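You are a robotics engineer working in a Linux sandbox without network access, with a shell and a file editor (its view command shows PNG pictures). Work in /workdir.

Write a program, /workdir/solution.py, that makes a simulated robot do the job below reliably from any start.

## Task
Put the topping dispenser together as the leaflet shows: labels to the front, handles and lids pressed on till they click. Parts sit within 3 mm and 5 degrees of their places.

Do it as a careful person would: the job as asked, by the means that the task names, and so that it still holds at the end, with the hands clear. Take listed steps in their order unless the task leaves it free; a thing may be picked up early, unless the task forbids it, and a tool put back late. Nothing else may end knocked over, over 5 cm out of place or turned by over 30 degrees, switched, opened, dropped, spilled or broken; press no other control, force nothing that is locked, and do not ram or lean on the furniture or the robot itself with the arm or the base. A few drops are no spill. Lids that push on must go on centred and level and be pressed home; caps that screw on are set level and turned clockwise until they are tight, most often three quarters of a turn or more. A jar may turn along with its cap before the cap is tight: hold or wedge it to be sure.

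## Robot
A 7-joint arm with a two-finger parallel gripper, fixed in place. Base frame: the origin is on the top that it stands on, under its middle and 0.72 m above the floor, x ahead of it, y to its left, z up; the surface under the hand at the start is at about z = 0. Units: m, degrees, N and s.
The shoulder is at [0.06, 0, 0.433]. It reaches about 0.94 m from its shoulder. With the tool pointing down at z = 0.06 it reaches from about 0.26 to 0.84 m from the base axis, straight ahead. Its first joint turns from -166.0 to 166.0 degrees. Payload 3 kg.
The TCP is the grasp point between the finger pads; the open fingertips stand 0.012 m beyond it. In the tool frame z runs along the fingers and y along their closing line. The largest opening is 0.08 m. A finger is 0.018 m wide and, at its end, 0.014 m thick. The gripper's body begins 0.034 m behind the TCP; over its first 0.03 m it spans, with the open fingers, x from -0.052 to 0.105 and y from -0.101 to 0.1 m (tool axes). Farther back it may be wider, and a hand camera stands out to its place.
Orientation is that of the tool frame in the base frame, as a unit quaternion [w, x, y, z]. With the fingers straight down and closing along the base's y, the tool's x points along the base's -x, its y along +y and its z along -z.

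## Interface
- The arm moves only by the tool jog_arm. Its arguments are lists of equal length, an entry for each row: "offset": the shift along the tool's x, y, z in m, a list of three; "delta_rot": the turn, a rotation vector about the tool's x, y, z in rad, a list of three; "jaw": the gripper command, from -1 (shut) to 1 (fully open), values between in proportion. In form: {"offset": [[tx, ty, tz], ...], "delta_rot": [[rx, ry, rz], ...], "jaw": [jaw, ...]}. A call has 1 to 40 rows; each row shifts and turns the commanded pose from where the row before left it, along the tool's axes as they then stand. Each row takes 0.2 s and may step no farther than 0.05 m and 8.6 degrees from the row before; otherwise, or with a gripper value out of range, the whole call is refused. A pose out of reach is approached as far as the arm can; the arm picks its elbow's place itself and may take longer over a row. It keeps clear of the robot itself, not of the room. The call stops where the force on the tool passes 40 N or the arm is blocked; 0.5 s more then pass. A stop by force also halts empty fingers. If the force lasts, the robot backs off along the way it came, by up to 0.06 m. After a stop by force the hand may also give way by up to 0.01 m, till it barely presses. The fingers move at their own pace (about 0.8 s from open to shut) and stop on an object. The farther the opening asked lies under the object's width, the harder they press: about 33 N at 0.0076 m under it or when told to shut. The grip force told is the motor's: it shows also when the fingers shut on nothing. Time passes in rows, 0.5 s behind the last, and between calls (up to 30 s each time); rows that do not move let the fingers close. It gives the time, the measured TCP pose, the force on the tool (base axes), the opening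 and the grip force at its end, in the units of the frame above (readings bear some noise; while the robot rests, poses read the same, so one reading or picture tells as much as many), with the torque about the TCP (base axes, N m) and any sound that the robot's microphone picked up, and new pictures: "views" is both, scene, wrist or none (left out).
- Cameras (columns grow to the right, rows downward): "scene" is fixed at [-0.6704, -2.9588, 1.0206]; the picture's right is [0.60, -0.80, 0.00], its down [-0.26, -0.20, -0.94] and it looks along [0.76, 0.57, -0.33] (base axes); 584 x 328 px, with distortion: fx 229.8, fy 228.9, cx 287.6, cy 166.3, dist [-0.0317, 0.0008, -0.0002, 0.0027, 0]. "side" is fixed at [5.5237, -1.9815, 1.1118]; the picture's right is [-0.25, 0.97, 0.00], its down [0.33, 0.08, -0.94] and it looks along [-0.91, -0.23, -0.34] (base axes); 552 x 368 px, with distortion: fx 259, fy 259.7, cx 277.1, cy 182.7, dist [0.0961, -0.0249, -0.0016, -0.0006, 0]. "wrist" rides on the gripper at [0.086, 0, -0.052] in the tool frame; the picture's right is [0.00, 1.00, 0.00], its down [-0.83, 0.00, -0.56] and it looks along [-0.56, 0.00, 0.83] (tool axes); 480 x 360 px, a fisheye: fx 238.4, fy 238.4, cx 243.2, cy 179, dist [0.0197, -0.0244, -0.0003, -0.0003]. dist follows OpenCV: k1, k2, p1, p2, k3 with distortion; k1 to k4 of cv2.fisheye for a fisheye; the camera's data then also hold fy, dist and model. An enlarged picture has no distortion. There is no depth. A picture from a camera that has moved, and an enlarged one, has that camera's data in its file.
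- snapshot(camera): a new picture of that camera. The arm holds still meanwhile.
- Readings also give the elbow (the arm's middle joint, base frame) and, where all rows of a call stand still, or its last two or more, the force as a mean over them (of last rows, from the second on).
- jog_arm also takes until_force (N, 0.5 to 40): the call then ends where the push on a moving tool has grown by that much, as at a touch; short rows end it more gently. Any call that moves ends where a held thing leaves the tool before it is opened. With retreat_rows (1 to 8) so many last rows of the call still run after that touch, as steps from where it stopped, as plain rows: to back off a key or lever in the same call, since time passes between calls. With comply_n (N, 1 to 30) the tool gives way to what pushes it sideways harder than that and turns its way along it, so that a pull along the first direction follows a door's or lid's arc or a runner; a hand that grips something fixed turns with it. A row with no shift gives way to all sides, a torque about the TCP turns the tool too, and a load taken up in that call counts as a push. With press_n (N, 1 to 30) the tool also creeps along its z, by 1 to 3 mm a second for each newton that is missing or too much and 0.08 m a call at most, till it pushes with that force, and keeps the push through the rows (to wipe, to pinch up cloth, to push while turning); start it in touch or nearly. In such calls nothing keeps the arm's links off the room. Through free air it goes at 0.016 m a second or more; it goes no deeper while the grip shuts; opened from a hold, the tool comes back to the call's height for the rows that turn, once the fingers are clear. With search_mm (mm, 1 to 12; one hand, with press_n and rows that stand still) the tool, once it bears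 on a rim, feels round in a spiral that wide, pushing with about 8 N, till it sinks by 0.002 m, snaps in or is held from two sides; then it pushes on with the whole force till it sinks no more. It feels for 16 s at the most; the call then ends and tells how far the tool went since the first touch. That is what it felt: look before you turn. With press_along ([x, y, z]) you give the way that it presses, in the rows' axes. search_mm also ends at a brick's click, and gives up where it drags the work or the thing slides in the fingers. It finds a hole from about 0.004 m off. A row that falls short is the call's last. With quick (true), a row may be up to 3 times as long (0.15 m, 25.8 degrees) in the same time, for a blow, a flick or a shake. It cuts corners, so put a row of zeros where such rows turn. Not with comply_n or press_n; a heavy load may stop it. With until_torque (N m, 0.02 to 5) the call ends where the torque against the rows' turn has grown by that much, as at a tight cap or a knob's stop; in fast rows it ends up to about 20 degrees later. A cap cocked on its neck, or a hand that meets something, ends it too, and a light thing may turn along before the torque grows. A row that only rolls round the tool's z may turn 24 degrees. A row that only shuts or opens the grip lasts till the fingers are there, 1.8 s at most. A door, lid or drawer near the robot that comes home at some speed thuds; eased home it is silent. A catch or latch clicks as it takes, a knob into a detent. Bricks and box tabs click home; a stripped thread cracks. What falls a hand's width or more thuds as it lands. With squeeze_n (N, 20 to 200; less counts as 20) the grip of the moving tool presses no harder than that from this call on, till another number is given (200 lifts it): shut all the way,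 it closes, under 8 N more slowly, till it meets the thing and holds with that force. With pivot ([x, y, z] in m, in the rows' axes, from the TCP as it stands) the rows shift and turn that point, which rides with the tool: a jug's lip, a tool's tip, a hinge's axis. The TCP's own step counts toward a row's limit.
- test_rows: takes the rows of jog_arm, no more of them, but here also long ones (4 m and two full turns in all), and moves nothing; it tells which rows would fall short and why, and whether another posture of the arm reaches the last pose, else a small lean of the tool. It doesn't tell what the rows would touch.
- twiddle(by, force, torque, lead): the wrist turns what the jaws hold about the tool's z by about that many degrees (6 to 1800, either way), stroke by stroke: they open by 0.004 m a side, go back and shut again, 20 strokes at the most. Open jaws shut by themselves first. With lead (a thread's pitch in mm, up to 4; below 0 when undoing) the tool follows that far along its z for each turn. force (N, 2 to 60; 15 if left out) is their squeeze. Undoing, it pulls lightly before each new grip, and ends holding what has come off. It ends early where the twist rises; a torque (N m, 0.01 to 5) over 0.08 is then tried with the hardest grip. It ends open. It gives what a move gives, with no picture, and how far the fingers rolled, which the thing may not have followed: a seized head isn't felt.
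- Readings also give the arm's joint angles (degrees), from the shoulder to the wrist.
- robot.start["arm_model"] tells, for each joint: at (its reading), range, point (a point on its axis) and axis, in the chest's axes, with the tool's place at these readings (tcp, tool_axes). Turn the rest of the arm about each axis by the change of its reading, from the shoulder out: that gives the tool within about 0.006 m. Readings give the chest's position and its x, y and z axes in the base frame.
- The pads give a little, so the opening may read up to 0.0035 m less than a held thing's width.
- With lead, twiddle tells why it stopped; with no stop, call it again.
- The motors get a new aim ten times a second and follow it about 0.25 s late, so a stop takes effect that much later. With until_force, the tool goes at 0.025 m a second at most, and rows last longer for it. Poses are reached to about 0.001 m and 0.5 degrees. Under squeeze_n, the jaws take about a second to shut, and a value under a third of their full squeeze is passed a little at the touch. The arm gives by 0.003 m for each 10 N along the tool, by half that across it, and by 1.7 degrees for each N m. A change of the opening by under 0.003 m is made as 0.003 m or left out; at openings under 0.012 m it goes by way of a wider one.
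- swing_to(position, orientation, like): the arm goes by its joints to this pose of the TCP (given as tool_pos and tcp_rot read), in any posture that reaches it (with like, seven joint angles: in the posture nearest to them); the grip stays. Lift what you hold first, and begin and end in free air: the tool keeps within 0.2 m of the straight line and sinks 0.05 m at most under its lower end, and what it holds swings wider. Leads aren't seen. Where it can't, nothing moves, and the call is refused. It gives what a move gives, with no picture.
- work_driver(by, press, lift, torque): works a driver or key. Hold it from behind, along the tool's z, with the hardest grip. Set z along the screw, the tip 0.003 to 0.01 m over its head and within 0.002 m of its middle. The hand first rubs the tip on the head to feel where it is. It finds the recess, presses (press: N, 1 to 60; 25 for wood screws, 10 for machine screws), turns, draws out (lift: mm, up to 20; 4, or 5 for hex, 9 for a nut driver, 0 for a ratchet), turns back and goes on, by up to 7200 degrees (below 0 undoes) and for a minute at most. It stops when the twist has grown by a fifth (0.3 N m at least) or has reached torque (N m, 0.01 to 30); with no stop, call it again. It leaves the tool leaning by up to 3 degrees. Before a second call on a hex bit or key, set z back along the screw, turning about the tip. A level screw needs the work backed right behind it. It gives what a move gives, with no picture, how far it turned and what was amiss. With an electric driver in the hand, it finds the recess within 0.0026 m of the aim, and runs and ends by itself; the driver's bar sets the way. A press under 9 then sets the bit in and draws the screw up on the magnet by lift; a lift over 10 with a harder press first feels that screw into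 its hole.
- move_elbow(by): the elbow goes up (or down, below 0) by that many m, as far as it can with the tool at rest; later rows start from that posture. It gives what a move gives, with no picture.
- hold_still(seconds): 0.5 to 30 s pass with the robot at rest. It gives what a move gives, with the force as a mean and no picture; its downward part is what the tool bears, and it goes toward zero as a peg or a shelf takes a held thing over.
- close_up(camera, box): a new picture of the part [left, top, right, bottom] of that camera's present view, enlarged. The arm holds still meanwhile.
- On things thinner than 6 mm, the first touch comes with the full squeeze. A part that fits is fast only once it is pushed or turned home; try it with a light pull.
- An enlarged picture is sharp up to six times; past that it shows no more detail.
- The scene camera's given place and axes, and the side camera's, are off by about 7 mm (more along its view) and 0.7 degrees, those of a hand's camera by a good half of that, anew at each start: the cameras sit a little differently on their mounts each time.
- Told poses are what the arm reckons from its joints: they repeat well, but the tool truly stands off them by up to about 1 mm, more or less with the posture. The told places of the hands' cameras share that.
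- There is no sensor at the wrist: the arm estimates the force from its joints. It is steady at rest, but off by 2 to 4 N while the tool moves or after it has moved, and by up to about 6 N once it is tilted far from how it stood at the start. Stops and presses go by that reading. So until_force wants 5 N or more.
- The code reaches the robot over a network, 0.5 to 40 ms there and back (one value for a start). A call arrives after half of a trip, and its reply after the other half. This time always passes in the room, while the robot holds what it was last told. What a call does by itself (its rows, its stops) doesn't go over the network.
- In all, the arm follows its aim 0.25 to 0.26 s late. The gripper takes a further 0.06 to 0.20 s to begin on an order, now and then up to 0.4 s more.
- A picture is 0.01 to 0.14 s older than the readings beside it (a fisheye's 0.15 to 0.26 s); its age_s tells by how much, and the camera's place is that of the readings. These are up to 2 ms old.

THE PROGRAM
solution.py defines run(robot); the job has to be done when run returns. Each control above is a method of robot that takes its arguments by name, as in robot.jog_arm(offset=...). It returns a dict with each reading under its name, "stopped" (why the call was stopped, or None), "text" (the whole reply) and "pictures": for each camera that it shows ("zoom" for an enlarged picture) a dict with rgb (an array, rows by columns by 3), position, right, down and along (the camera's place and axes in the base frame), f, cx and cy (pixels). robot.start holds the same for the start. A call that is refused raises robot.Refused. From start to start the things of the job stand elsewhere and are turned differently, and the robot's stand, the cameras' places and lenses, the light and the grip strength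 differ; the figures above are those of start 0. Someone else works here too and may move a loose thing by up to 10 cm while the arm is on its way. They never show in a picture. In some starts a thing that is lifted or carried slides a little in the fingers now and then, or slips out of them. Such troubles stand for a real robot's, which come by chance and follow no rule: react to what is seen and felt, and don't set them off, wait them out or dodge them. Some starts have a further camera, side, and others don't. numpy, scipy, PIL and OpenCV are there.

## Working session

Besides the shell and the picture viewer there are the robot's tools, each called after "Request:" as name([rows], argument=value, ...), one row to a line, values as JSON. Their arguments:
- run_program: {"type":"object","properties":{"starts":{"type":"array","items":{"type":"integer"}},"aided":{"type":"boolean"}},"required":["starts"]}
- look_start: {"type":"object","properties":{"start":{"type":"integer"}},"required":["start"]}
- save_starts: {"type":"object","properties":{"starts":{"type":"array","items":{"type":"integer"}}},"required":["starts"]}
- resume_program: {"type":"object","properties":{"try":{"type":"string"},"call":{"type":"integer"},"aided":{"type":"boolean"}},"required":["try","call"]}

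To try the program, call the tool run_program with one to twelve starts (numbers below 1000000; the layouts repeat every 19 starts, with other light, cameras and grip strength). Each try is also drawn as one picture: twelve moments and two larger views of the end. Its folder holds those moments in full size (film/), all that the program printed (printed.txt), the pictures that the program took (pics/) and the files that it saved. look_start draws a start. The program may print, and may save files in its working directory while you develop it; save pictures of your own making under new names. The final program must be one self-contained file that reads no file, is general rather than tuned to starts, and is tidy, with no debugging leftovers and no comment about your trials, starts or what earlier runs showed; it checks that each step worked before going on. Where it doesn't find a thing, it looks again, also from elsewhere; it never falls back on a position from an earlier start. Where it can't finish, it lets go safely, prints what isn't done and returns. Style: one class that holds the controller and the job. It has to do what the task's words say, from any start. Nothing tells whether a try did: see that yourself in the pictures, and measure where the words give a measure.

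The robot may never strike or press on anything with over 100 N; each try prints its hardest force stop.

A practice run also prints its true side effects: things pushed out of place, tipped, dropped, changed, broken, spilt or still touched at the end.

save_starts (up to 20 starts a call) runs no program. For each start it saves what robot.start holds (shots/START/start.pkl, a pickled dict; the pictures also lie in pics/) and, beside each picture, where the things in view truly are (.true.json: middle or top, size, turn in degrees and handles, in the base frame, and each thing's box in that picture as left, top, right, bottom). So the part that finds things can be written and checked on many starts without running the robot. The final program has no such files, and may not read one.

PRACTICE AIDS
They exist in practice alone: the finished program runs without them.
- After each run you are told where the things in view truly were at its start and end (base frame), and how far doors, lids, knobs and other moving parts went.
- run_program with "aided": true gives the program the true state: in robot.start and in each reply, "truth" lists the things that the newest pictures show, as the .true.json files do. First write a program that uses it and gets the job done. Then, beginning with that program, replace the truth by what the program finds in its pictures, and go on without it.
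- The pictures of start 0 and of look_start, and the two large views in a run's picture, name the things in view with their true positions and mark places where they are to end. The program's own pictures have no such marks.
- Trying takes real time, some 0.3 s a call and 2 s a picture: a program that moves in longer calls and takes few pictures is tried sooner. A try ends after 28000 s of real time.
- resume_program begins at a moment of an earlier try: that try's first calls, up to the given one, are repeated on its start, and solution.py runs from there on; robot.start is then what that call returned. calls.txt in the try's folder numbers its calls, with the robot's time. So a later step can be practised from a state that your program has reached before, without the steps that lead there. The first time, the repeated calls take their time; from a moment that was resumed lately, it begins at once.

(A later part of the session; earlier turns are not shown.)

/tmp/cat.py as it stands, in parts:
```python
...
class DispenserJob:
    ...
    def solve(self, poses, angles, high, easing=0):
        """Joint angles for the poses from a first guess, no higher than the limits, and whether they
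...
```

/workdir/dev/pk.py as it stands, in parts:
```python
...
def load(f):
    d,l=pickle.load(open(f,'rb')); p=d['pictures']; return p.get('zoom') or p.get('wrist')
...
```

```bash
cd /workdir/dev; export OMP_NUM_THREADS=1; cat > slips.py <<'E'
from rp import *
import re,sys
for d in sorted(sum((glob.glob('/workdir/runs/%s_start*'%r) for r in sys.argv[1:]),[])):
    try: L=open(d+'/log.txt').read().splitlines()
    except: continue
    fs=sorted(glob.glob(d+'/d0*.pkl'))
    if len(fs)<15: continue
    S=[P for k,c,P,s,h in pickle.load(open(fs[14],'rb'))['things'] if k=='stand'][0]
    sab=-99; plan=''; 
    for i,l in enumerate(L):
        w=l.split()
        if len(w)<3: continue
        if w[2]=='SABOTAGE': sab=int(w[1])
        if w[2]=='PLAN': plan='fit' if ' fit ' in l else 'move'
        if w[2]=='DROPPED' and int(w[1])-sab>12:
            p=np.array(re.search(r'\[(.*?)\]',l).group(1).split(),float); q=np.linalg.solve(S,np.r_[p,1])[:3]*1000
            nxt=next((x for x in L[i:] if re.search(r'\d found (tumbled |below )?'+w[3],x) or 'FELL IN' in x),'')
            m=re.search(r'\[(.*?)\]',nxt); e=(np.linalg.solve(S,np.r_[np.array(m.group(1).split(),float),1])[:3]*1000).round() if m else nxt[10:]
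            print(d.split('/')[-1][:3],d.split('start')[-1],w[3],plan,q.round().astype(int),'->',e)
E
python3 slips.py 029 030 031 032 034 035 036
```

```text
029 1 handle move [-134 -166   48] -> [-127. -162.   10.]
029 18 wheel fit [-65 156 147] -> [-125.  185.   18.]
029 18 hopper fit [ 113 -152   46] -> [ 98. -90.  32.]
029 5 chute fit [-113  137  110] -> [-173.   93.   28.]
029 9 wheel fit [191  52 139] -> [285. 127.  18.]
030 29 chute fit [ 147 -109   37] -> [ 156. -107.   42.]
030 29 wheel fit [  77 -106  144] -> 
030 33 wheel fit [-226 -103   92] -> [-231. -170.   19.]
031 26 wheel fit [148 198  49] -> [162. 216.  18.]
031 29 chute fit [ 145 -106   28] -> [ 168. -146.   42.]
031 33 chute fit [-176  -66   30] -> [-173.  -35.   41.]
031 33 wheel fit [  78 -161   80] -> [  84. -159.   18.]
031 33 handle move [ 144 -138   87] -> [ 225. -139.   10.]
032 20 handle move [-147 -163   38] -> [-152. -145.   10.]
032 25 chute fit [ 12 131  51] -> [ 15. 206.  28.]
034 38 wheel move [ -83 -160  112] -> [ -86. -156.   19.]
034 38 handle move [-213  -29   80] -> [-204.  -53.   11.]
034 38 handle fit [ -83 -123   92] -> [-52. -73.  18.]
034 38 handle fit [ -99 -190   39] -> [-150. -170.   11.]
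034 38 handle move [-122 -185   49] -> [-117. -158.   11.]
034 39 handle fit [ -24 -131   69] -> [ -5. -74.  16.]
034 39 hopper fit [-52 -12 183] -> [-213. -152.   45.]
034 39 hopper move [-130 -215  116] -> [-177. -168.   47.]
034 39 hopper fit [-52  -7 182] -> 
034 42 handle move [279   9  96] -> [271.  14.  11.]
034 43 lid fit [-282   10   29] -> [-292.    9.   13.]
034 49 handle fit [ 48 -75 131] -> [98. 44. 91.]
035 50 wheel fit [  5 183  80] -> [ -5. 183.  18.]
035 51 wheel fit [ -41 -125  107] -> [ -32. -209.   18.]
035 51 lid fit [-187 -109   25] -> [-199.  -93.   13.]
035 52 handle fit [-254 -113   38] -> [-194. -108.   13.]
035 52 handle fit [-251 -112   47] -> [-238.  -69.   18.]
035 52 handle move [ 197 -121   88] -> [271. -98.  13.]
035 55 handle fit [ 72 -86 206] -> [287. 158.  16.]
035 56 chute fit [-81 133  60] -> [-118.  112.   27.]
035 56 hopper fit [-65 186  50] -> [-126.  207.   26.]
035 56 lid fit [217 -56 160] -> [232. -65.  11.]
035 58 chute move [-63 -83  52] -> [ -93. -149.   28.]
035 58 chute fit [   2 -214   38] -> [   8. -236.   41.]
035 58 handle move [-186  -88   80] -> [-121.  -49.   17.]
035 58 handle fit [ -17 -160   48] -> [ -10. -164.   10.]
035 58 handle fit [ -67 -183   60] -> [ -52. -283.   16.]
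035 61 chute move [149 116 138] -> 
036 63 chute fit [-14 134  53] -> [ 66. 187.  28.]
036 65 wheel fit [ 38 -76 201] -> [-32.  10.  29.]
036 66 handle move [ 34 176  74] -> [ 63. 273.  11.]
036 67 hopper fit [ -82 -119  127] -> [  23. -187.   28.]
```

```bash
cd /workdir; grep -v " pic \| hop \|REFUSED" runs/036_start64/log.txt | awk '($2>=260 && $2<=490)' | cut -c1-175 | head -50;  grep -v " pic \| hop \|REFUSED" runs/036_start67/log.txt | awk '($2>=933 && $2<=1000)' | cut -c1-175 | head -30
```

```text
 343  262   * thud None [0.21 -2.67 0.54]
 343  262 SABOTAGE wheel [37.00 26.00 208.00]
 345  265   * thud None [0.45 -2.09 1.45]
 345  265 ERROR wheel 1 the arm was stopped
 346  267 DROPPED wheel [0.282 0.217 0.244] T[-173.30 174.30 226.20] y54.0 t90
 374  286 tumbled 0.144 3
 392  311 still handle 3 0.531
 396  311 missing ((wheel (red)))
 421  335 missing ((wheel (red)))
 445  358 missing ((wheel (red)))
 467  379 cramped ()
 470  379 PLAN hopper None move 15 36.47 [0.313 -4.40 0.08 4.40 -0 15.00]
 476  391 swing off [1.73 1.93 3.09 168.66 42.28 20.52 25.48] [-10.80 2.00 15.50 168.80 41.20 20.10 26.40]
 478  392 look hopper 0.916 [-0.8 0 0.3 0 0 0] T[-0.2 -0.5 -0.1] y-179.8 t0
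 482  397 look hopper 0.864 [-0.1 0 0.5 0 0 0] T[-0.3 -0.5 0] y-179.7 t0
 483  399 width 0.056 [0.73 -0.44 2.14]
 486  401 creep (20 [10.00 10.00 10.00 10.00 10.00])
 496  408 grip hopper 0.884 [0.8 -0.4 -0.9 -0.3 -0.1 -0.1] 0.885 [0.8 -0.4 -0.9 -0.3 -0.1 -0.1] T[-0.5 -1.40 0.7] y-179.9 t0
 506  416   * None stopped in row 9: the force on the tool changed by as much as was asked; the commanded pos [2.10 -0.1 2.00]
 506  416 put hopper [0.3 0.1 0.5 0.1 -0.2 0.1] [2.10 -0.1 2.00]
 510  422 cramped ()
 510  422 PLAN wheel 1 fit 20 70.24 [0.268 54.61 0.131 119.21 30.57 18.11]
 516  428 look wheel 0.804 [0.1 0.3 -0.1 0 0 0.1] T[0.1 -0.4 -0.5] y0.4 t90
 518  432   * None stopped in row 16: the arm was blocked (forearm on something outside); the commanded pose  [1.00 -3.00 0.9]
 518  432 unsettled [0.1 -0.1 11.10 -0.1 -0 0.2] [52.90 45.90 -27.70 146.80 0.1 -4.40 -76.70] [1.00 -3.00 0.9] clock: 432.4
 518  432 ERROR wheel 1 the hand can't get down to the wheel
 522  437 INSPECT (chute chute)
 527  442 mate stand 0.776 [0.2 0.5 -1.00 0 0 -0.4] 0.751 [0.3 0.7 -1.40 0 0 -0.5] T[1.50 -0.4 -1.00] y0.0 t0
 528  442 seated chute 1 0.851 [-0.4 -0.8 1.30 -0.2 0.2 0.6] T[0.4 -1.00 -0.8] y-1.0 t0 rel[-50.80 3.50 119.00] 1
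 529  442 seated chute 1 0.912 [-0.4 -0.3 0.5 -0.3 0.3 -0.1] T[0.7 -0.9 -0.8] y0.0 t0 rel[49.40 3.30 119.00] 0
 529  442 cramped ()
 532  442 PLAN wheel 1 fit 20 120.33 [0.268 54.59 0.13 118.82 30.57 18.11]
 538  451 look wheel 0.793 [-0.1 0.1 -0.3 0 0 0] T[0 -0.2 -0.5] y0.4 t90
 541  455   * None stopped in row 17: the arm was blocked (forearm on something outside); the commanded pose  [0 -1.70 2.00]
 541  455 unsettled [1.50 0.6 11.80 0.2 -0.2 0] [52.60 45.70 -27.20 146.70 2.00 -4.50 -78.30] [0 -1.70 2.00] clock: 455.4
 541  455 ERROR wheel 1 the hand can't get down to the wheel
 545  460 cramped ()
 546  460 PLAN wheel None move 0 111.98 [0.576 55.35 0.018 -25.36 0 0]
 552  467 look wheel 0.796 [0.1 -0.4 -0.1 0 0 -0] T[0.1 -0.6 -0.4] y0.4 t90
 556  471 look wheel 0.691 [0.5 -0.8 0.5 0 0 0.1] T[0.6 -1.40 0.3] y0.5 t90
 557  473 width 0.0067 [0.84 0.22 1.18]
 560  475 creep (46 [4.00 4.00 4.00 4.00 4.00 5.00 6.00 6.00 9.00 6.00 4.00 4.00])
 577  488 grip wheel 0.756 [1.30 -0.8 -0.7 0.2 -0.3 0.1] 0.757 [1.30 -0.8 -0.7 0.3 -0.4 0.1] T[-0.3 -1.40 0.4] y-0.3 t90
1067  933 tumbled 0.828 3
1067  933 found below lid  [0.336 0.151 0.258] T[0.1 -0.8 -0.8] y-0.0 t0
1069  933 cramped ((lid 11.63 26.58))
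1071  933 PLAN lid None move 5 36.98 [0.328 -1.35 0.027 -28.65 0 4.00]
1080  949 look lid 0.936 [0.1 0.8 -0.8 0.8 0.7 0.4] T[0.4 -0.2 -1.70] y0.4 t0
1090  958 look lid 0.803 [-0.8 -0.7 1.50 -0.8 -0.5 -0.1] T[-0.6 -0.8 -0.1] y0.2 t0
1093  960 width 0.0168 [-0.11 -0.14 0.76]
1095  962 creep (33 [29.00 29.00 29.00 26.00 23.00 18.00 13.00 8.00 5.00])
1107  971   * None stopped in row 8: the arm was blocked (forearm on something outside); the commanded pose i [0.5 -0.8 -0.4]
1107  971 ERROR lid 0 the arm was stopped
1114  976 grip lid 0.744 [0.3 -0.5 -1.60 0 0.4 0] 0.805 [0.8 -0.8 -1.80 0.8 1.00 0.2] T[0.1 -0.3 0.2] y-0.1 t1
1114  976 untipped 0.805 0.755 [-0.3 0.2 -0.2 -0.2 -1.00 -0.1]
1114  976 creep (8 [13.00 9.00])
1124  981 grip lid 0.847 [0.3 0.1 0 0 0.9 -0.1] 0.847 [0.3 0.1 0 0 0.9 -0.1] T[-0.3 -0.4 0.2] y-0.0 t1
1124  981 untipped 0.847 0.798 [-0.5 0.1 0.2 0.3 -0.9 0.1]
1131  984   * None stopped in row 2: the arm was blocked (forearm on something outside); the commanded pose i [-0.6 -0.5 0.5]
1131  984 ERROR lid 0 the arm was stopped
1139  988 HANGING lid 0.0168 2
```

```bash
cd /workdir; ls; ls runs | tail -20; wc -l src/*; grep -c "" solution.py
```

```text
bak
dev
pics
runs
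shots
solution.py
src
start0
034_start48
034_start49
035_start50
035_start51
035_start52
035_start53
035_start54
035_start55
035_start56
035_start57
035_start58
035_start59
035_start60
035_start61
036_start62
036_start63
036_start64
036_start65
036_start66
036_start67
    68 src/a_head.py
    41 src/b_init.py
   227 src/c_geom.py
   120 src/d_shapes.py
   135 src/e_fit.py
   202 src/f_find.py
   327 src/g_plan.py
   467 src/h_look.py
   358 src/i_grasp.py
   309 src/j_act.py
  2254 total
2343
```

```bash
cd /workdir; grep -l "was blocked" runs/03*/log.txt; grep -h -c "was blocked" runs/03*/log.txt | paste -sd' '; grep "was blocked" runs/03*/log.txt | cut -c1-260 | head -30
```

```text
runs/034_start45/log.txt
runs/035_start58/log.txt
runs/036_start64/log.txt
runs/036_start67/log.txt
0 0 0 0 0 0 0 0 0 0 0 0 0 0 0 0 0 0 0 0 0 0 0 0 0 0 0 1 0 0 0 0 0 0 0 0 0 0 0 0 1 0 0 0 0 0 2 0 0 2
runs/034_start45/log.txt:1405  931   * None stopped in row 12: the arm was blocked (forearm on something outside); the commanded pose  [-0.7 -1.10 -0.7]
runs/035_start58/log.txt:1046  554   * None stopped in row 8: the arm was blocked; the commanded pose is now the measured one [-1.20 -0.3 -0.8]
runs/036_start64/log.txt: 518  432   * None stopped in row 16: the arm was blocked (forearm on something outside); the commanded pose  [1.00 -3.00 0.9]
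runs/036_start64/log.txt: 541  455   * None stopped in row 17: the arm was blocked (forearm on something outside); the commanded pose  [0 -1.70 2.00]
runs/036_start67/log.txt:1107  971   * None stopped in row 8: the arm was blocked (forearm on something outside); the commanded pose i [0.5 -0.8 -0.4]
runs/036_start67/log.txt:1131  984   * None stopped in row 2: the arm was blocked (forearm on something outside); the commanded pose i [-0.6 -0.5 0.5]
```

```bash
cd /workdir; cat src/a_head.py src/b_init.py src/g_plan.py
```

```text
"""Assembles the topping dispenser with one arm and its wrist camera."""
import itertools
from types import SimpleNamespace

import cv2
import numpy as np
from scipy import ndimage
from scipy.sparse.csgraph import dijkstra
from scipy.spatial import ConvexHull
from scipy.spatial.distance import cdist
from scipy.spatial.transform import Rotation

MM = 0.001


class DispenserJob:
    """Controller and job. Poses are 4x4 matrices in the base frame, in metres and degrees."""

    CELL = 0.004
    CREEP = 0.015
    BLOCKED = 150
    PLAY = 2.2 * MM
    GIVE = 0.3 * MM
    SIDES = ("left", "right")
    LOOSE_FITS = ("chute", "wheel", "hopper")
    ROUNDS = ((0.36, 0), (0.46, -20), (0.3, 20))
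    DOWN = np.diag([-1.0, 1.0, -1.0, 1.0])
    LENS = np.array([[0.0, -0.8270, -0.5622, 0.086],
                     [1.0, 0.0, 0.0, 0.0],
                     [0.0, -0.5622, 0.8270, -0.052],
                     [0.0, 0.0, 0.0, 1.0]])

    # Boxes round each kind of thing: x, y and z limits in mm, and a turn about x in degrees.
    BOUNDS = {
        "stand": [(-105, 105, -40, 63, 0, 105, 0), (-105, 105, -63, 63, 0, 9, 0)],
        "leaflet": [(-212, 212, -86, -76, -48, 260, -30), (-212, 212, 0, 97, 0, 160, 0)],
        "robot": [(-260, 88, -126, 216, 0, 101, 0), (-255, -185, 130, 200, 100, 900, 0),
                  (-170, 98, -45, 45, 100, 520, 0), (-170, 78, -78, 78, 100, 520, 0),
                  (-170, 45, -108, 108, 100, 520, 0)],
        "chute": [(-28, 28, -28, 28, 28, 84, 0), (-22, 22, -22, 22, 0, 28, 0)],
        "wheel": [(-20, 20, -16, 30, -18, 18, 0), (-6, 6, -39, 39, -6, 6, 0)],
        "handle": [(-16, 16, -10, 10, -16, 16, 0)],
        "hopper": [(-28, 28, -28, 28, 0, 95, 0)],
        "lid": [(-28, 28, -28, 28, 0, 10, 0), (-9, 9, -9, 9, 10, 26, 0)],
    }
    # The parts in the leaflet's order. onto, place (mm), way and depth (mm) tell what each goes onto,
    # where, from which side and how far in. twins gives the axis and the step (degrees) of the turns
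    # that leave it the same. patch is the height and radius (mm) of its patch of colour. rests lists
    # which of its directions may point up on the table: the first as it is to be fitted.
    PARTS = {
        "chute": SimpleNamespace(
            colours=("black", "black"), onto="stand", place=(0, 2.65, 77), way=(0, 0, -1), depth=28,
            twins=("z", 180), patch=(48, 34),
            rests=[(0, 0, 1), (1, 0, 0), (0, 1, 0), (0, 0, -1), (0.945, 0, 0.326), (0, 0.945, 0.326)]),
        "wheel": SimpleNamespace(
            colours=("red", "red"), onto="chute", place=(0, -7, 53), way=(0, 0, -1), depth=49,
            twins=("y", 1), patch=(18, 24), rests=[(0, 0, 1)]),
        "handle": SimpleNamespace(
            colours=("white", "white"), onto="wheel", place=(0, -36.3, 0), way=(0, 1, 0), depth=13,
            twins=("y", 1), patch=(12, 17), rests=[(0, 0, 1), (0, -1, 0), (0, 1, 0)]),
        "hopper": SimpleNamespace(
            colours=("green", "orange"), onto="chute", place=(0, 0, 74), way=(0, 0, -1), depth=10,
            twins=("z", 360), patch=(50, 36), rests=[(0, 0, 1), (1, 0, 0), (0, 0, -1)]),
        "lid": SimpleNamespace(
            colours=("black", "black"), onto="hopper", place=(0, 0, 88), way=(0, 0, -1), depth=7,
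            twins=("z", 90), patch=(10, 32), rests=[(0, 0, 1), (0, 0, -1), (0.58, 0, -0.815)]),
    }

    def __init__(self, robot):
        self.robot = robot
        self.heard = ""
        self.jaw = 1.0
        self.note(robot.start)
        arm = robot.start["arm_model"]
        chest = np.array(robot.start["chest position"])
        self.joint_points = np.array(arm["point"]) + chest
        self.joint_axes = np.array(arm["axis"]) / np.linalg.norm(arm["axis"], axis=1, keepdims=True)
        self.joint_zero = np.radians(arm["at"])
        self.joint_range = np.radians(np.array(arm["range"]) + (1, -1))
        self.tool_zero = self.tool.copy()
        self.shoulder = self.joint_points[1]
        self.wide = self.read_picture(robot.start["pictures"]["wrist"])
        self.mount = np.eye(4)

        self.shapes = self.make_shapes()
        self.stand = self.thing("stand", None, self.shift(z=-1.0))
        self.stand_known = False
        self.things = [self.thing("robot", None, self.shift(*self.shoulder[:2])), self.stand]
        self.held = None
        self.grip = self.first_grip = None
        self.width = 0.0
        self.refuge = None
        self.returns = 0
        self.rounds = itertools.cycle(self.ROUNDS)
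        self.colours = self.PARTS["hopper"].colours
        self.table = list(self.block((-0.05, 0.05), (-0.05, 0.05), [0])[:, :2])
        self.lost = None
        self.searches = len(self.ROUNDS)
        self.tried = None
        self.failed = []
        self.random = np.random.default_rng(0)

    @staticmethod
    def thing(kind, colour, pose, slot=None):
        """A thing on the map. fronts lists the turns about z that may bring its label to the front; it is
        leaning if it lies on something, and new until the place where it lies is known to have room."""
        fronts = [0, 90, 180, 270] if kind == "hopper" else [0]
        return SimpleNamespace(kind=kind, colour=colour, pose=pose, slot=slot, fronts=fronts, leaning=False, new=True)


    # -------------------------------------------------------------- clearance

    def boxes(self, kind, poses):
        """Centres, axes (as rows) and half sizes of the boxes round a thing, for each of the poses."""
        rows = np.array(self.BOUNDS[kind], float)
        limits = rows[:, :6].reshape(-1, 3, 2) * MM
        frames = np.array([self.turn("x", row[6]) @ self.shift(*box.mean(1)) for row, box in zip(rows, limits)])
        return self.placed_boxes(np.asarray(poses)[:, None] @ frames, np.diff(limits)[..., 0] / 2)

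    def hand_at(self, poses, opening, first=0):
        limits = self.hand_boxes(opening)[first:] * MM
        frames = np.array([self.shift(*box.mean(1)) for box in limits])
        return self.placed_boxes(np.asarray(poses)[:, None] @ frames, np.diff(limits)[..., 0] / 2)

    def laden(self, poses, opening):
        """The boxes round the hand and round what it holds."""
        hand = self.hand_at(poses, opening)
        if not self.held:
            return hand
        return [np.concatenate(pair, 1) for pair in zip(hand, self.boxes(self.held.kind, poses @ self.grip))]

    @staticmethod
    def placed_boxes(frames, halves):
        centres = frames[..., :3, 3]
        return centres, frames[..., :3, :3].swapaxes(-1, -2), np.broadcast_to(halves, centres.shape)

    @staticmethod
    def lowest(boxes):
        centres, axes, halves = boxes
        return (centres[..., 2] - (np.abs(axes[..., 2]) * halves).sum(-1)).min(1)

    def separation(self, boxes, thing):
        """For each row of boxes, at least how far it is from the thing."""
        centres, axes, halves = boxes
        others, other_axes, other_halves = (part[0] for part in self.boxes(thing.kind, [thing.pose]))
        offsets = others - centres[:, :, None]
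        gaps = (np.linalg.norm(offsets, axis=3) - np.linalg.norm(halves, axis=2)[..., None]
                - np.linalg.norm(other_halves, axis=1))
        row, box, other = np.nonzero(gaps < 0.08)
        own, their = axes[row, box], other_axes[other]
        tests = np.concatenate([own, their, np.cross(own[:, :, None], their[:, None]).reshape(-1, 9, 3)], 1)
        sizes = np.linalg.norm(tests, axis=2)
        spans = (np.abs(tests @ offsets[row, box, other, :, None])
                 - np.abs(tests @ own.swapaxes(1, 2)) @ halves[row, box, :, None]
                 - np.abs(tests @ their.swapaxes(1, 2)) @ other_halves[other, :, None])[..., 0]
        gaps[row, box, other] = np.where(sizes > 0.01, spans / np.maximum(sizes, 0.01), -1).max(1, initial=-1)
        return gaps.min((1, 2))

    def others(self, *skip):
        return [thing for thing in self.things if not any(thing is one for one in (self.held, *skip))]

    def room_round(self, part, shifts, *skip):
        """How far the part would be from the nearest thing after each of the shifts."""
        boxes = self.boxes(part.kind, np.array(shifts) @ part.pose)
        return np.min([self.separation(boxes, thing) for thing in self.others(part, *skip)], 0)

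    def room_at(self, places, things):
        """How far each of the places on the table is from the nearest of the things."""
        posts = self.placed_boxes(np.array([[self.shift(*place[:2], 0.03)] for place in places]), [MM, MM, 0.03])
        return np.min([self.separation(posts, thing) for thing in things], 0)

    def gaps(self, angles, opening, things):
        """For each row of joint angles, how far the hand, its load and the forearm stay from each thing."""
        poses, points, axes = self.forward(angles)
        wrist, across = points[:, 5], axes[:, 5]
        forearm = points[:, 3] - wrist
        forearm -= across * (forearm * across).sum(1, keepdims=True)
        forearm /= np.linalg.norm(forearm, axis=1, keepdims=True)
        frame = np.stack([across, forearm, np.cross(across, forearm)], 1)
        arm = (np.stack([wrist, wrist + 0.2 * forearm], 1), np.stack([frame, frame], 1),
               np.broadcast_to([[0.1, 0.05, 0.05], [0.08, 0.15, 0.06]], (len(wrist), 2, 3)))
        hand = self.laden(poses, opening)
        both = [np.concatenate(pair, 1) for pair in zip(hand, arm)]
        return np.array([self.separation(hand if thing.kind == "robot" else both, thing) for thing in things]).T

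    def clearance(self, poses, opening, things):
        """The gaps to the things at each tool pose, and the room left in the joints."""
        angles, room = self.postures(poses)
        return self.gaps(angles, opening, things), room

    # ----------------------------------------------------------------- travel

    def opening(self):
        return self.width if self.held else max(self.reading["grip_width"], 0.04 * (self.jaw + 1))

    def inside(self, places):
        """How far the places lie inside the area that the things were found on, and so on the table."""
        sides = ConvexHull(self.table).equations
        return -(places[..., :2] @ sides[:, :2].T + sides[:, 2]).max(-1)

    @staticmethod
    def cheapest(costs):
        """The nodes on the cheapest way from the first to the last, if there is one. A cost of 0 means no link."""
        after = dijkstra(costs, indices=len(costs) - 1, return_predecessors=True)[1]
        nodes = [0]
        while after[nodes[-1]] >= 0:
            nodes.append(after[nodes[-1]])
        return nodes if len(nodes) > 1 else []

    def leeway(self, angles):
        """For each row of joint angles: the tool pose, and the height over the table and the gaps to all things."""
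        poses, opening = self.forward(angles)[0], self.opening()
        return poses, np.c_[self.lowest(self.laden(poses, opening)), self.gaps(angles, opening, self.others())]

    def safe(self, angles, ends):
        """Which rows of joint angles keep well over the table and off all things; the nearer
        they are to one of the ends, as leeway gives them, the more it counts that those don't."""
        (poses, gaps), (end_poses, end_gaps) = self.leeway(angles), ends
        turned = np.arccos(((np.einsum("nij,mij->nm", poses[:, :3, :3], end_poses[:, :3, :3]) - 1) / 2).clip(-1, 1))
        away = (cdist(poses[:, :2, 3], end_poses[:, :2, 3]) + 0.1 * turned - 0.015).clip(0)
        need = (np.minimum(end_gaps - 3 * MM, 2 * MM) + 0.25 * away[..., None]).min(1).clip(None, 0.025)
        need[:, 0] = (end_gaps[:, 0] - 3 * MM + 0.6 * away).min(1).clip(None, 0.115)
        return (gaps > need).all(1)

    def sweep_of(self, first, last):
        """Joint angles at short steps from one posture to another."""
        return np.linspace(first, last, int(np.abs(last - first).max() / 0.04) + 6)

    def route(self, goal):
        """Postures that lead to the goal by the joints, through free air. Empty if none are found."""
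        (last,), (room,) = self.postures([goal])
        ends = self.leeway(np.array([self.angles, last]))
        if room < 0 or ends[1][1].min() < -8 * MM:
            return []
        a, b, vias = self.to_polar(self.tool), self.to_polar(goal), []
        for end in (a, b):
            offsets = self.random.uniform((-0.1, -30, 0, -30, 0, 0), (0.3, 30, 0.4, 30, 0, 0), (60, 6))
            offsets *= self.random.uniform(0.1, 1, (60, 1))
            vias += [end + (0, 0, up, 0, 0, 0) for up in (0.03, 0.06, 0.1, 0.15, 0.22, 0.3)]
            vias += [end * (1, 1, 1, 1, *[index % 2] * 2) + offset for index, offset in enumerate(offsets)]
        vias += [[radius, bearing, height, twist, 0, 0] for bearing, twist in np.linspace(a, b, 5)[:, [1, 3]]
                 for radius, height in ((0.36, 0.34), (0.42, 0.46), (0.55, 0.4))]
        vias = [self.from_polar(via) for via in vias]
        angles, room = self.postures(vias)
        angles = np.vstack([self.nearby(vias[:66])[0][room[:66] > 2], angles[room > 4]])
        nodes = np.vstack([self.angles, angles[self.safe(angles, ends)], last])
        costs = 0.8 + cdist(nodes, nodes, "chebyshev") + 0.2 * cdist(nodes, nodes)
        passed = set()
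        for _ in range(600):
            way = self.cheapest(costs)
            for link in set(zip(way, way[1:])) - passed:
                angles = self.sweep_of(*nodes[list(link)])
                places = self.forward(angles)[0][:, :3, 3]
                bulge = places - np.linspace(places[0], places[-1], len(places))
                if (np.linalg.norm(bulge, axis=1).max() > 0.16 or places[:, 2].min() < places[[0, -1], 2].min() - 0.03
                        or not self.safe(angles, ends).all()):
                    costs[link] = costs[link[::-1]] = np.inf
                    break
                passed.add(link)
            else:
                return nodes[way[1:]]
        return []

    def swing(self, angles):
        """Goes by the joints, which keeps the elbow from wandering off to a side. False if that is refused."""
        pose = self.forward(angles[None])[0][0]
        x, y, z, w = Rotation.from_matrix(pose[:3, :3]).as_quat().tolist()
        try:
            self.note(self.robot.swing_to(position=pose[:3, 3].tolist(), orientation=[w, x, y, z],
                                          like=np.degrees(angles).tolist()))
        except self.robot.Refused as error:
            self.log("REFUSED", error)  #D
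            return False
        if np.abs(self.angles - angles).max() > 0.15: self.log("swing off", np.degrees(angles), np.degrees(self.angles))  #D
        if self.reading["stopped"]:
            raise RuntimeError("the arm was stopped")
        return True

    def fly(self, goal):
        """Goes to the goal through the free air over everything. False if it doesn't get there."""
        for _ in range(4):
            way = self.route(goal)
            if len(way) not in (1, 2): self.log("route", len(way), self.to_polar(self.tool), self.to_polar(goal))  #D
            for angles in way:
                if not self.swing(angles):
                    poses = self.forward(self.sweep_of(self.angles, angles))[0][1:]
                    self.move([row for ends in zip([self.tool, *poses], poses) for row in self.line(*ends)])
                    break
            if np.less(self.gap(self.tool, goal), (5 * MM, 2)).all():
                return self.move([], rest=2)
        return False

    def follow(self, way):
        """Runs along the tool poses: by rows, or in small hops by the joints where those are short
        of room or the elbow has wandered off. False if it doesn't get to the end."""
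        upright, room = self.postures([self.tool, *way])
        done, hopped = 0, False
        while done < len(way):
            count = np.argmax(np.r_[room[done + 1:done + 13], 0] < 12)
            hopped = count == 0 or not hopped and np.abs(upright[done] - self.angles).max() > 0.4
            if hopped:
                count = min(2, len(way) - done)
                (angles,), (reached,) = self.nearby([way[done + count - 1]])
                gaps = self.leeway(self.sweep_of(self.angles, angles))[1]
                clear = (gaps > np.minimum(gaps[[0, -1]].min(0) - 2 * MM, 4 * MM)).all()
                self.log("hop", reached, clear, np.degrees(self.angles).round(), np.degrees(angles).round())  #D
                if not reached:
                    return False
            if not (hopped and clear and self.swing(angles) or self.move(way[done:done + count])):
                return False
            done += count
        return self.move([], rest=2)

    def headroom(self, poses, goal):
        """The poses, each as low as the hand and its load may pass there on their way to the goal."""
        def gaps(tools):
            boxes = self.laden(tools, self.opening())
            return np.array([self.lowest(boxes), *(self.separation(boxes, thing) for thing in self.others()[1:])]).T

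        ends = np.array([self.tool, goal])
        away = np.linalg.norm(poses[:, None, :2, 3] - ends[:, :2, 3], axis=2, keepdims=True)
        margins = (gaps(ends) + 0.2 * away).min(1).clip(8 * MM, 0.02)
        poses = poses.copy()
        poses[:, 2, 3] = 0.45
        for step in 0.22 / 2 ** np.arange(7):
            poses[(gaps(self.shift(z=-step) @ poses) > margins).all(1), 2, 3] -= step
        floor = np.full(len(poses), 0.0 if self.held else ends[:, 2, 3].min())
        floor[[0, -1]] = ends[:, 2, 3]
        poses[:, 2, 3] = np.maximum(poses[:, 2, 3], floor)
        return poses

    def trace(self, stations, goal):
        """Tool poses for the rows of a slow way through the stations, as low as can be."""
        polar = [self.to_polar(self.tool)]
        for station in stations[1:]:
            count = max(abs(station[3:] - polar[-1][3:]).max() / 8, 2)
            polar += list(np.linspace(polar[-1], station, int(count) + 1)[1:])
        poses = self.headroom(np.array([self.from_polar(row) for row in polar]), goal)
        heights, order = ndimage.maximum_filter1d(poses[:, 2, 3], 3), np.arange(len(poses))
        poses[:, 2, 3] = (heights - 0.05 * np.abs(order - order[:, None])).max(1)
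        return [row for ends in zip([self.tool, *poses], [*poses, goal]) for row in self.line(*ends, self.CREEP)]

    def spill(self, places, falls):
        """The risk that a part that falls so far at each of the places is lost: it may
        bounce off something, and roll over the table's edge or up to the robot."""
        axes = self.stand.pose[:2, :2]
        ways = (places - self.stand.pose[:2, 3]) @ axes
        ways[:, 0] -= ways[:, 0].clip(-0.05, 0.05)
        ends = places + ways @ axes.T * (1.3 * falls / (np.linalg.norm(ways, axis=1) + MM))[:, None]
        bounce = 5 * np.exp(1 - self.room_at(places, self.others()).clip(0.02) / 0.02)
        inward = ((0.27 - np.linalg.norm(ends - self.shoulder[:2], axis=1)) / 0.04).clip(0, 3)
        outward = ((-0.05 - self.inside(ends)) / 0.15).clip(0, 1)
        return falls * (bounce + inward) + outward + 0.2 * np.exp(-(self.inside(places) + 0.05).clip(0) / falls)

    def low_way(self, goal):
        """Tool poses for a way to the goal on which a part that slips out falls least far, or None.

        Between the ends the hand is upright, or leans outward close to the robot, which leaves the joints more room.
        """
        start, end = self.to_polar(self.tool), self.to_polar(goal)
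        places = np.vstack([self.tool[:3, 3], self.level(0)[::7, ::7].reshape(-1, 3), goal[:3, 3]])[:, :2]
        away = np.linalg.norm(places[:, None] - places[[0, -1]], axis=2)
        near = away.sum(1) < away[0, 1] + 0.3
        places, away = places[near], away[near] + 1e-6
        x, y = (places - self.shoulder[:2]).T
        polar = start + away[:, :1] / away.sum(1, keepdims=True) * (end - start)
        polar[-1] = end
        shares = (1 - away / np.minimum(0.14, away[0, 1])).clip(0)
        polar[:, 4:] = shares @ [start[4:], end[4:]]
        polar[:, 0], polar[:, 1] = np.hypot(x, y), np.degrees(np.arctan2(y, x))
        outward = np.c_[np.sin(np.radians(polar[:, 3])), np.cos(np.radians(polar[:, 3]))]
        lacking = ((0.32 - polar[:, 0]) / 0.004).clip(None, 25) - (polar[:, 4:] * outward).sum(1)
        polar[:, 4:] += outward * np.minimum(lacking.clip(0), away.min(1) / 0.004)[:, None]
        poses = self.headroom(np.array([self.from_polar(row) for row in polar]), goal)
        gaps, room = self.clearance(poses, self.opening(), self.others())
        falls, inside = 0.03 + self.lowest(self.laden(poses, self.opening())).clip(0), self.inside(places)
        costs = (falls + self.spill(places, falls) + 2 * (0.03 - inside).clip(0)
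                 + 0.02 * (12 - room).clip(0) + 3 * ((room < 2) | (gaps.min(1) < 4 * MM)))
        lengths = cdist(poses[:, :3, 3], poses[:, :3, 3]) * (cdist(places, places) < 0.042)
        for _ in range(6):
            way = self.trace(polar[self.cheapest(lengths * (costs + costs[:, None]))], goal)
            gaps, room = self.clearance(way, self.opening(), self.others())
            snags = np.array(way)[(gaps.min(1) < 2 * MM) | (room < 0), :2, 3]
            if not len(snags):
                return way
            self.log("snag", snags[0], gaps.min(), room.min())  #D
            costs += 3 * (cdist(places, snags).min(1) < 0.03)
        return None

    def creep(self, goal):
        """Goes to the goal slowly and low, between the things. False if it doesn't get there."""
        way = self.low_way(goal)
        self.log("creep", None if way is None else (len(way), np.array([pose[2, 3] for pose in way[::4]]) * 100 // 1))  #D
        return way is not None and self.follow(way)

    def go(self, goal):
        """Brings the hand to the goal, low if it holds something."""
        if not ((self.held and self.creep(goal) or self.fly(goal)) and self.settle(goal, 2 * MM)):
            raise RuntimeError("the arm can't get there")

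    def rise(self, height):
        """Lifts the hand straight up, as far as it reaches."""
        self.follow(self.line(self.tool, self.shift(z=height) @ self.tool, 0.01))

    def screens(self, *skip):
        """The shapes and poses of what may hide other things."""
        held = [(self.shapes[self.held.kind], self.tool @ self.grip)] if self.held else []
        return [(self.shapes[thing.kind], thing.pose) for thing in self.others(*skip)[1:]] + (
            [] if any(self.held is one for one in skip) else held)

    def aim(self, target, yaw, tilt, height):
        """The tool pose at that height from which the camera looks at the target."""
        camera = self.tool_pose((0, 0, height), yaw, tilt) @ self.LENS
        spot = camera[:3, 3] + camera[:3, 2] * (target[2] - camera[2, 3]) / camera[2, 2]
        return self.tool_pose(target - spot + (0, 0, height), yaw, tilt)

    def face(self, target, yaw=None, tilt=12, skip=(), normal=None):
        """Brings the camera to where it sees the target from above all that may stand about: looking about
        toward yaw if that is given, and from the front if it is a surface with a normal. False if it can't."""
        options = np.array(list(itertools.product(range(0, 360, 20), (-10, 0, 12, 25, 40), (0.3, 0.35, 0.42))))
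        poses = [self.aim(target, *option) for option in options]
        gaps, room = self.clearance(poses, 0.08, self.others())
        twists = np.array([self.to_polar(pose)[3] for pose in [self.tool, *poses]])
        turns = np.abs(twists[1:] - twists[0]) / 6 if yaw is None else np.abs((options[:, 0] - yaw + 180) % 360 - 180)
        costs = turns + np.abs(options[:, 1] - tilt) + 200 * options[:, 2] + 3 * np.maximum(0, 25 - room)
        usable = (gaps.min(1) > 0.035) & (room > 14)
        near = target + 0.02 * np.vstack([np.eye(3), -np.eye(3)[:2]])
        if normal is not None:
            usable &= (np.array(poses) @ self.LENS)[:, :3, 2] @ normal < -0.24
            near -= np.outer((near - target) @ normal, normal)
            near = np.vstack([near, target - (0, 0, 0.014)])
        order = np.flatnonzero(usable)[np.argsort(costs[usable])]
        eyes = (np.array(poses) @ self.LENS)[order, :3, 3]
        hidden = [np.any([self.blocked(*screen, near, eye) for screen in self.screens(*skip)], 0).sum() for eye in eyes]
        ranks = sorted(np.flatnonzero(np.less(hidden, 1 if normal is not None else 3)), key=hidden.__getitem__)
        return any(self.fly(poses[order[rank]]) for rank in ranks[:6])
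```

```bash
cd /workdir; sed -n 1395,1412p runs/034_start45/log.txt | cut -c1-260; echo; sed -n 508,545p runs/036_start64/log.txt | cut -c1-240; echo; sed -n 1098,1135p runs/036_start67/log.txt | cut -c1-240
```

```text
(no output)
```

```bash
cd /workdir; f(){ n=$(grep -n "was blocked" $1 | sed -n ${2}p | cut -d: -f1); sed -n $((n-${3})),$((n+${4}))p $1 | cut -c1-230; echo; }; f runs/034_start45/log.txt 1 8 3; f runs/036_start64/log.txt 1 8 3; f runs/036_start67/log.txt 1 10 3
```

```text
1367  904    pic 76
1367  904 mate hopper 0.724 [-0.1 0.2 -0.2 0 0 -0.2] 0.724 [-0.1 0.1 -0.2 0 0 -0.2] T[-0.2 -1.20 -1.20] y0.0 t0
1374  911 unsettled [0.8 0.1 0.8 -0.1 0 -0.2] [49.90 -12.20 4.50 159.60 1.10 32.40 -100.70]
1376  912   * None stopped in row 4: the force on the tool changed by as much as was asked; the commanded pos [1.60 -2.40 0.1]
1376  912 push 7.21 [-0.6 -0.2 7.20 -0 0 -0.2] [1.60 -2.40 0.1] T[-4.30 -0.6 0.2] y-0.2 t1 rel[-51.70 7.40 258.00] -179
1381  915 ERROR lid 0 the lid doesn't go in
1389  920 grip lid 0.742 [-0.2 0.1 -0.3 0.1 -0.3 0.4] 0.757 [-0.2 0.1 -0.3 0.1 -0.2 0.4] T[-4.40 -1.10 0.3] y-0.6 t1
1389  920 creep (57 [33.00 31.00 29.00 29.00 25.00 23.00 21.00 16.00 12.00 7.00 4.00 4.00 4.00 4.00 5.00])
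1405  931   * None stopped in row 12: the arm was blocked (forearm on something outside); the commanded pose  [-0.7 -1.10 -0.7]
1405  931 ERROR lid 0 the arm was stopped
1410  936 HANGING lid 0.0168 2
1428    0    pic wide 10

 496  408 grip hopper 0.884 [0.8 -0.4 -0.9 -0.3 -0.1 -0.1] 0.885 [0.8 -0.4 -0.9 -0.3 -0.1 -0.1] T[-0.5 -1.40 0.7] y-179.9 t0
 496  408    pic 31
 506  416   * None stopped in row 9: the force on the tool changed by as much as was asked; the commanded pos [2.10 -0.1 2.00]
 506  416 put hopper [0.3 0.1 0.5 0.1 -0.2 0.1] [2.10 -0.1 2.00]
 510  422 cramped ()
 510  422 PLAN wheel 1 fit 20 70.24 [0.268 54.61 0.131 119.21 30.57 18.11]
 516  428 look wheel 0.804 [0.1 0.3 -0.1 0 0 0.1] T[0.1 -0.4 -0.5] y0.4 t90
 516  428    pic 32
 518  432   * None stopped in row 16: the arm was blocked (forearm on something outside); the commanded pose  [1.00 -3.00 0.9]
 518  432 unsettled [0.1 -0.1 11.10 -0.1 -0 0.2] [52.90 45.90 -27.70 146.80 0.1 -4.40 -76.70] [1.00 -3.00 0.9] clock: 432.4
tool_pos: [0.4437, 0.0772, 0.0293]
tcp_rot: [0.102, 0.8, -0.575, 0.142]

1067  933 tumbled 0.828 3
1067  933 found below lid  [0.336 0.151 0.258] T[0.1 -0.8 -0.8] y-0.0 t0
1069  933 cramped ((lid 11.63 26.58))
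1071  933 PLAN lid None move 5 36.98 [0.328 -1.35 0.027 -28.65 0 4.00]
1080  949 look lid 0.936 [0.1 0.8 -0.8 0.8 0.7 0.4] T[0.4 -0.2 -1.70] y0.4 t0
1080  949    pic 79
1090  958 look lid 0.803 [-0.8 -0.7 1.50 -0.8 -0.5 -0.1] T[-0.6 -0.8 -0.1] y0.2 t0
1090  958    pic 80
1093  960 width 0.0168 [-0.11 -0.14 0.76]
1095  962 creep (33 [29.00 29.00 29.00 26.00 23.00 18.00 13.00 8.00 5.00])
1107  971   * None stopped in row 8: the arm was blocked (forearm on something outside); the commanded pose i [0.5 -0.8 -0.4]
1107  971 ERROR lid 0 the arm was stopped
1114  976 grip lid 0.744 [0.3 -0.5 -1.60 0 0.4 0] 0.805 [0.8 -0.8 -1.80 0.8 1.00 0.2] T[0.1 -0.3 0.2] y-0.1 t1
1114  976 untipped 0.805 0.755 [-0.3 0.2 -0.2 -0.2 -1.00 -0.1]
```

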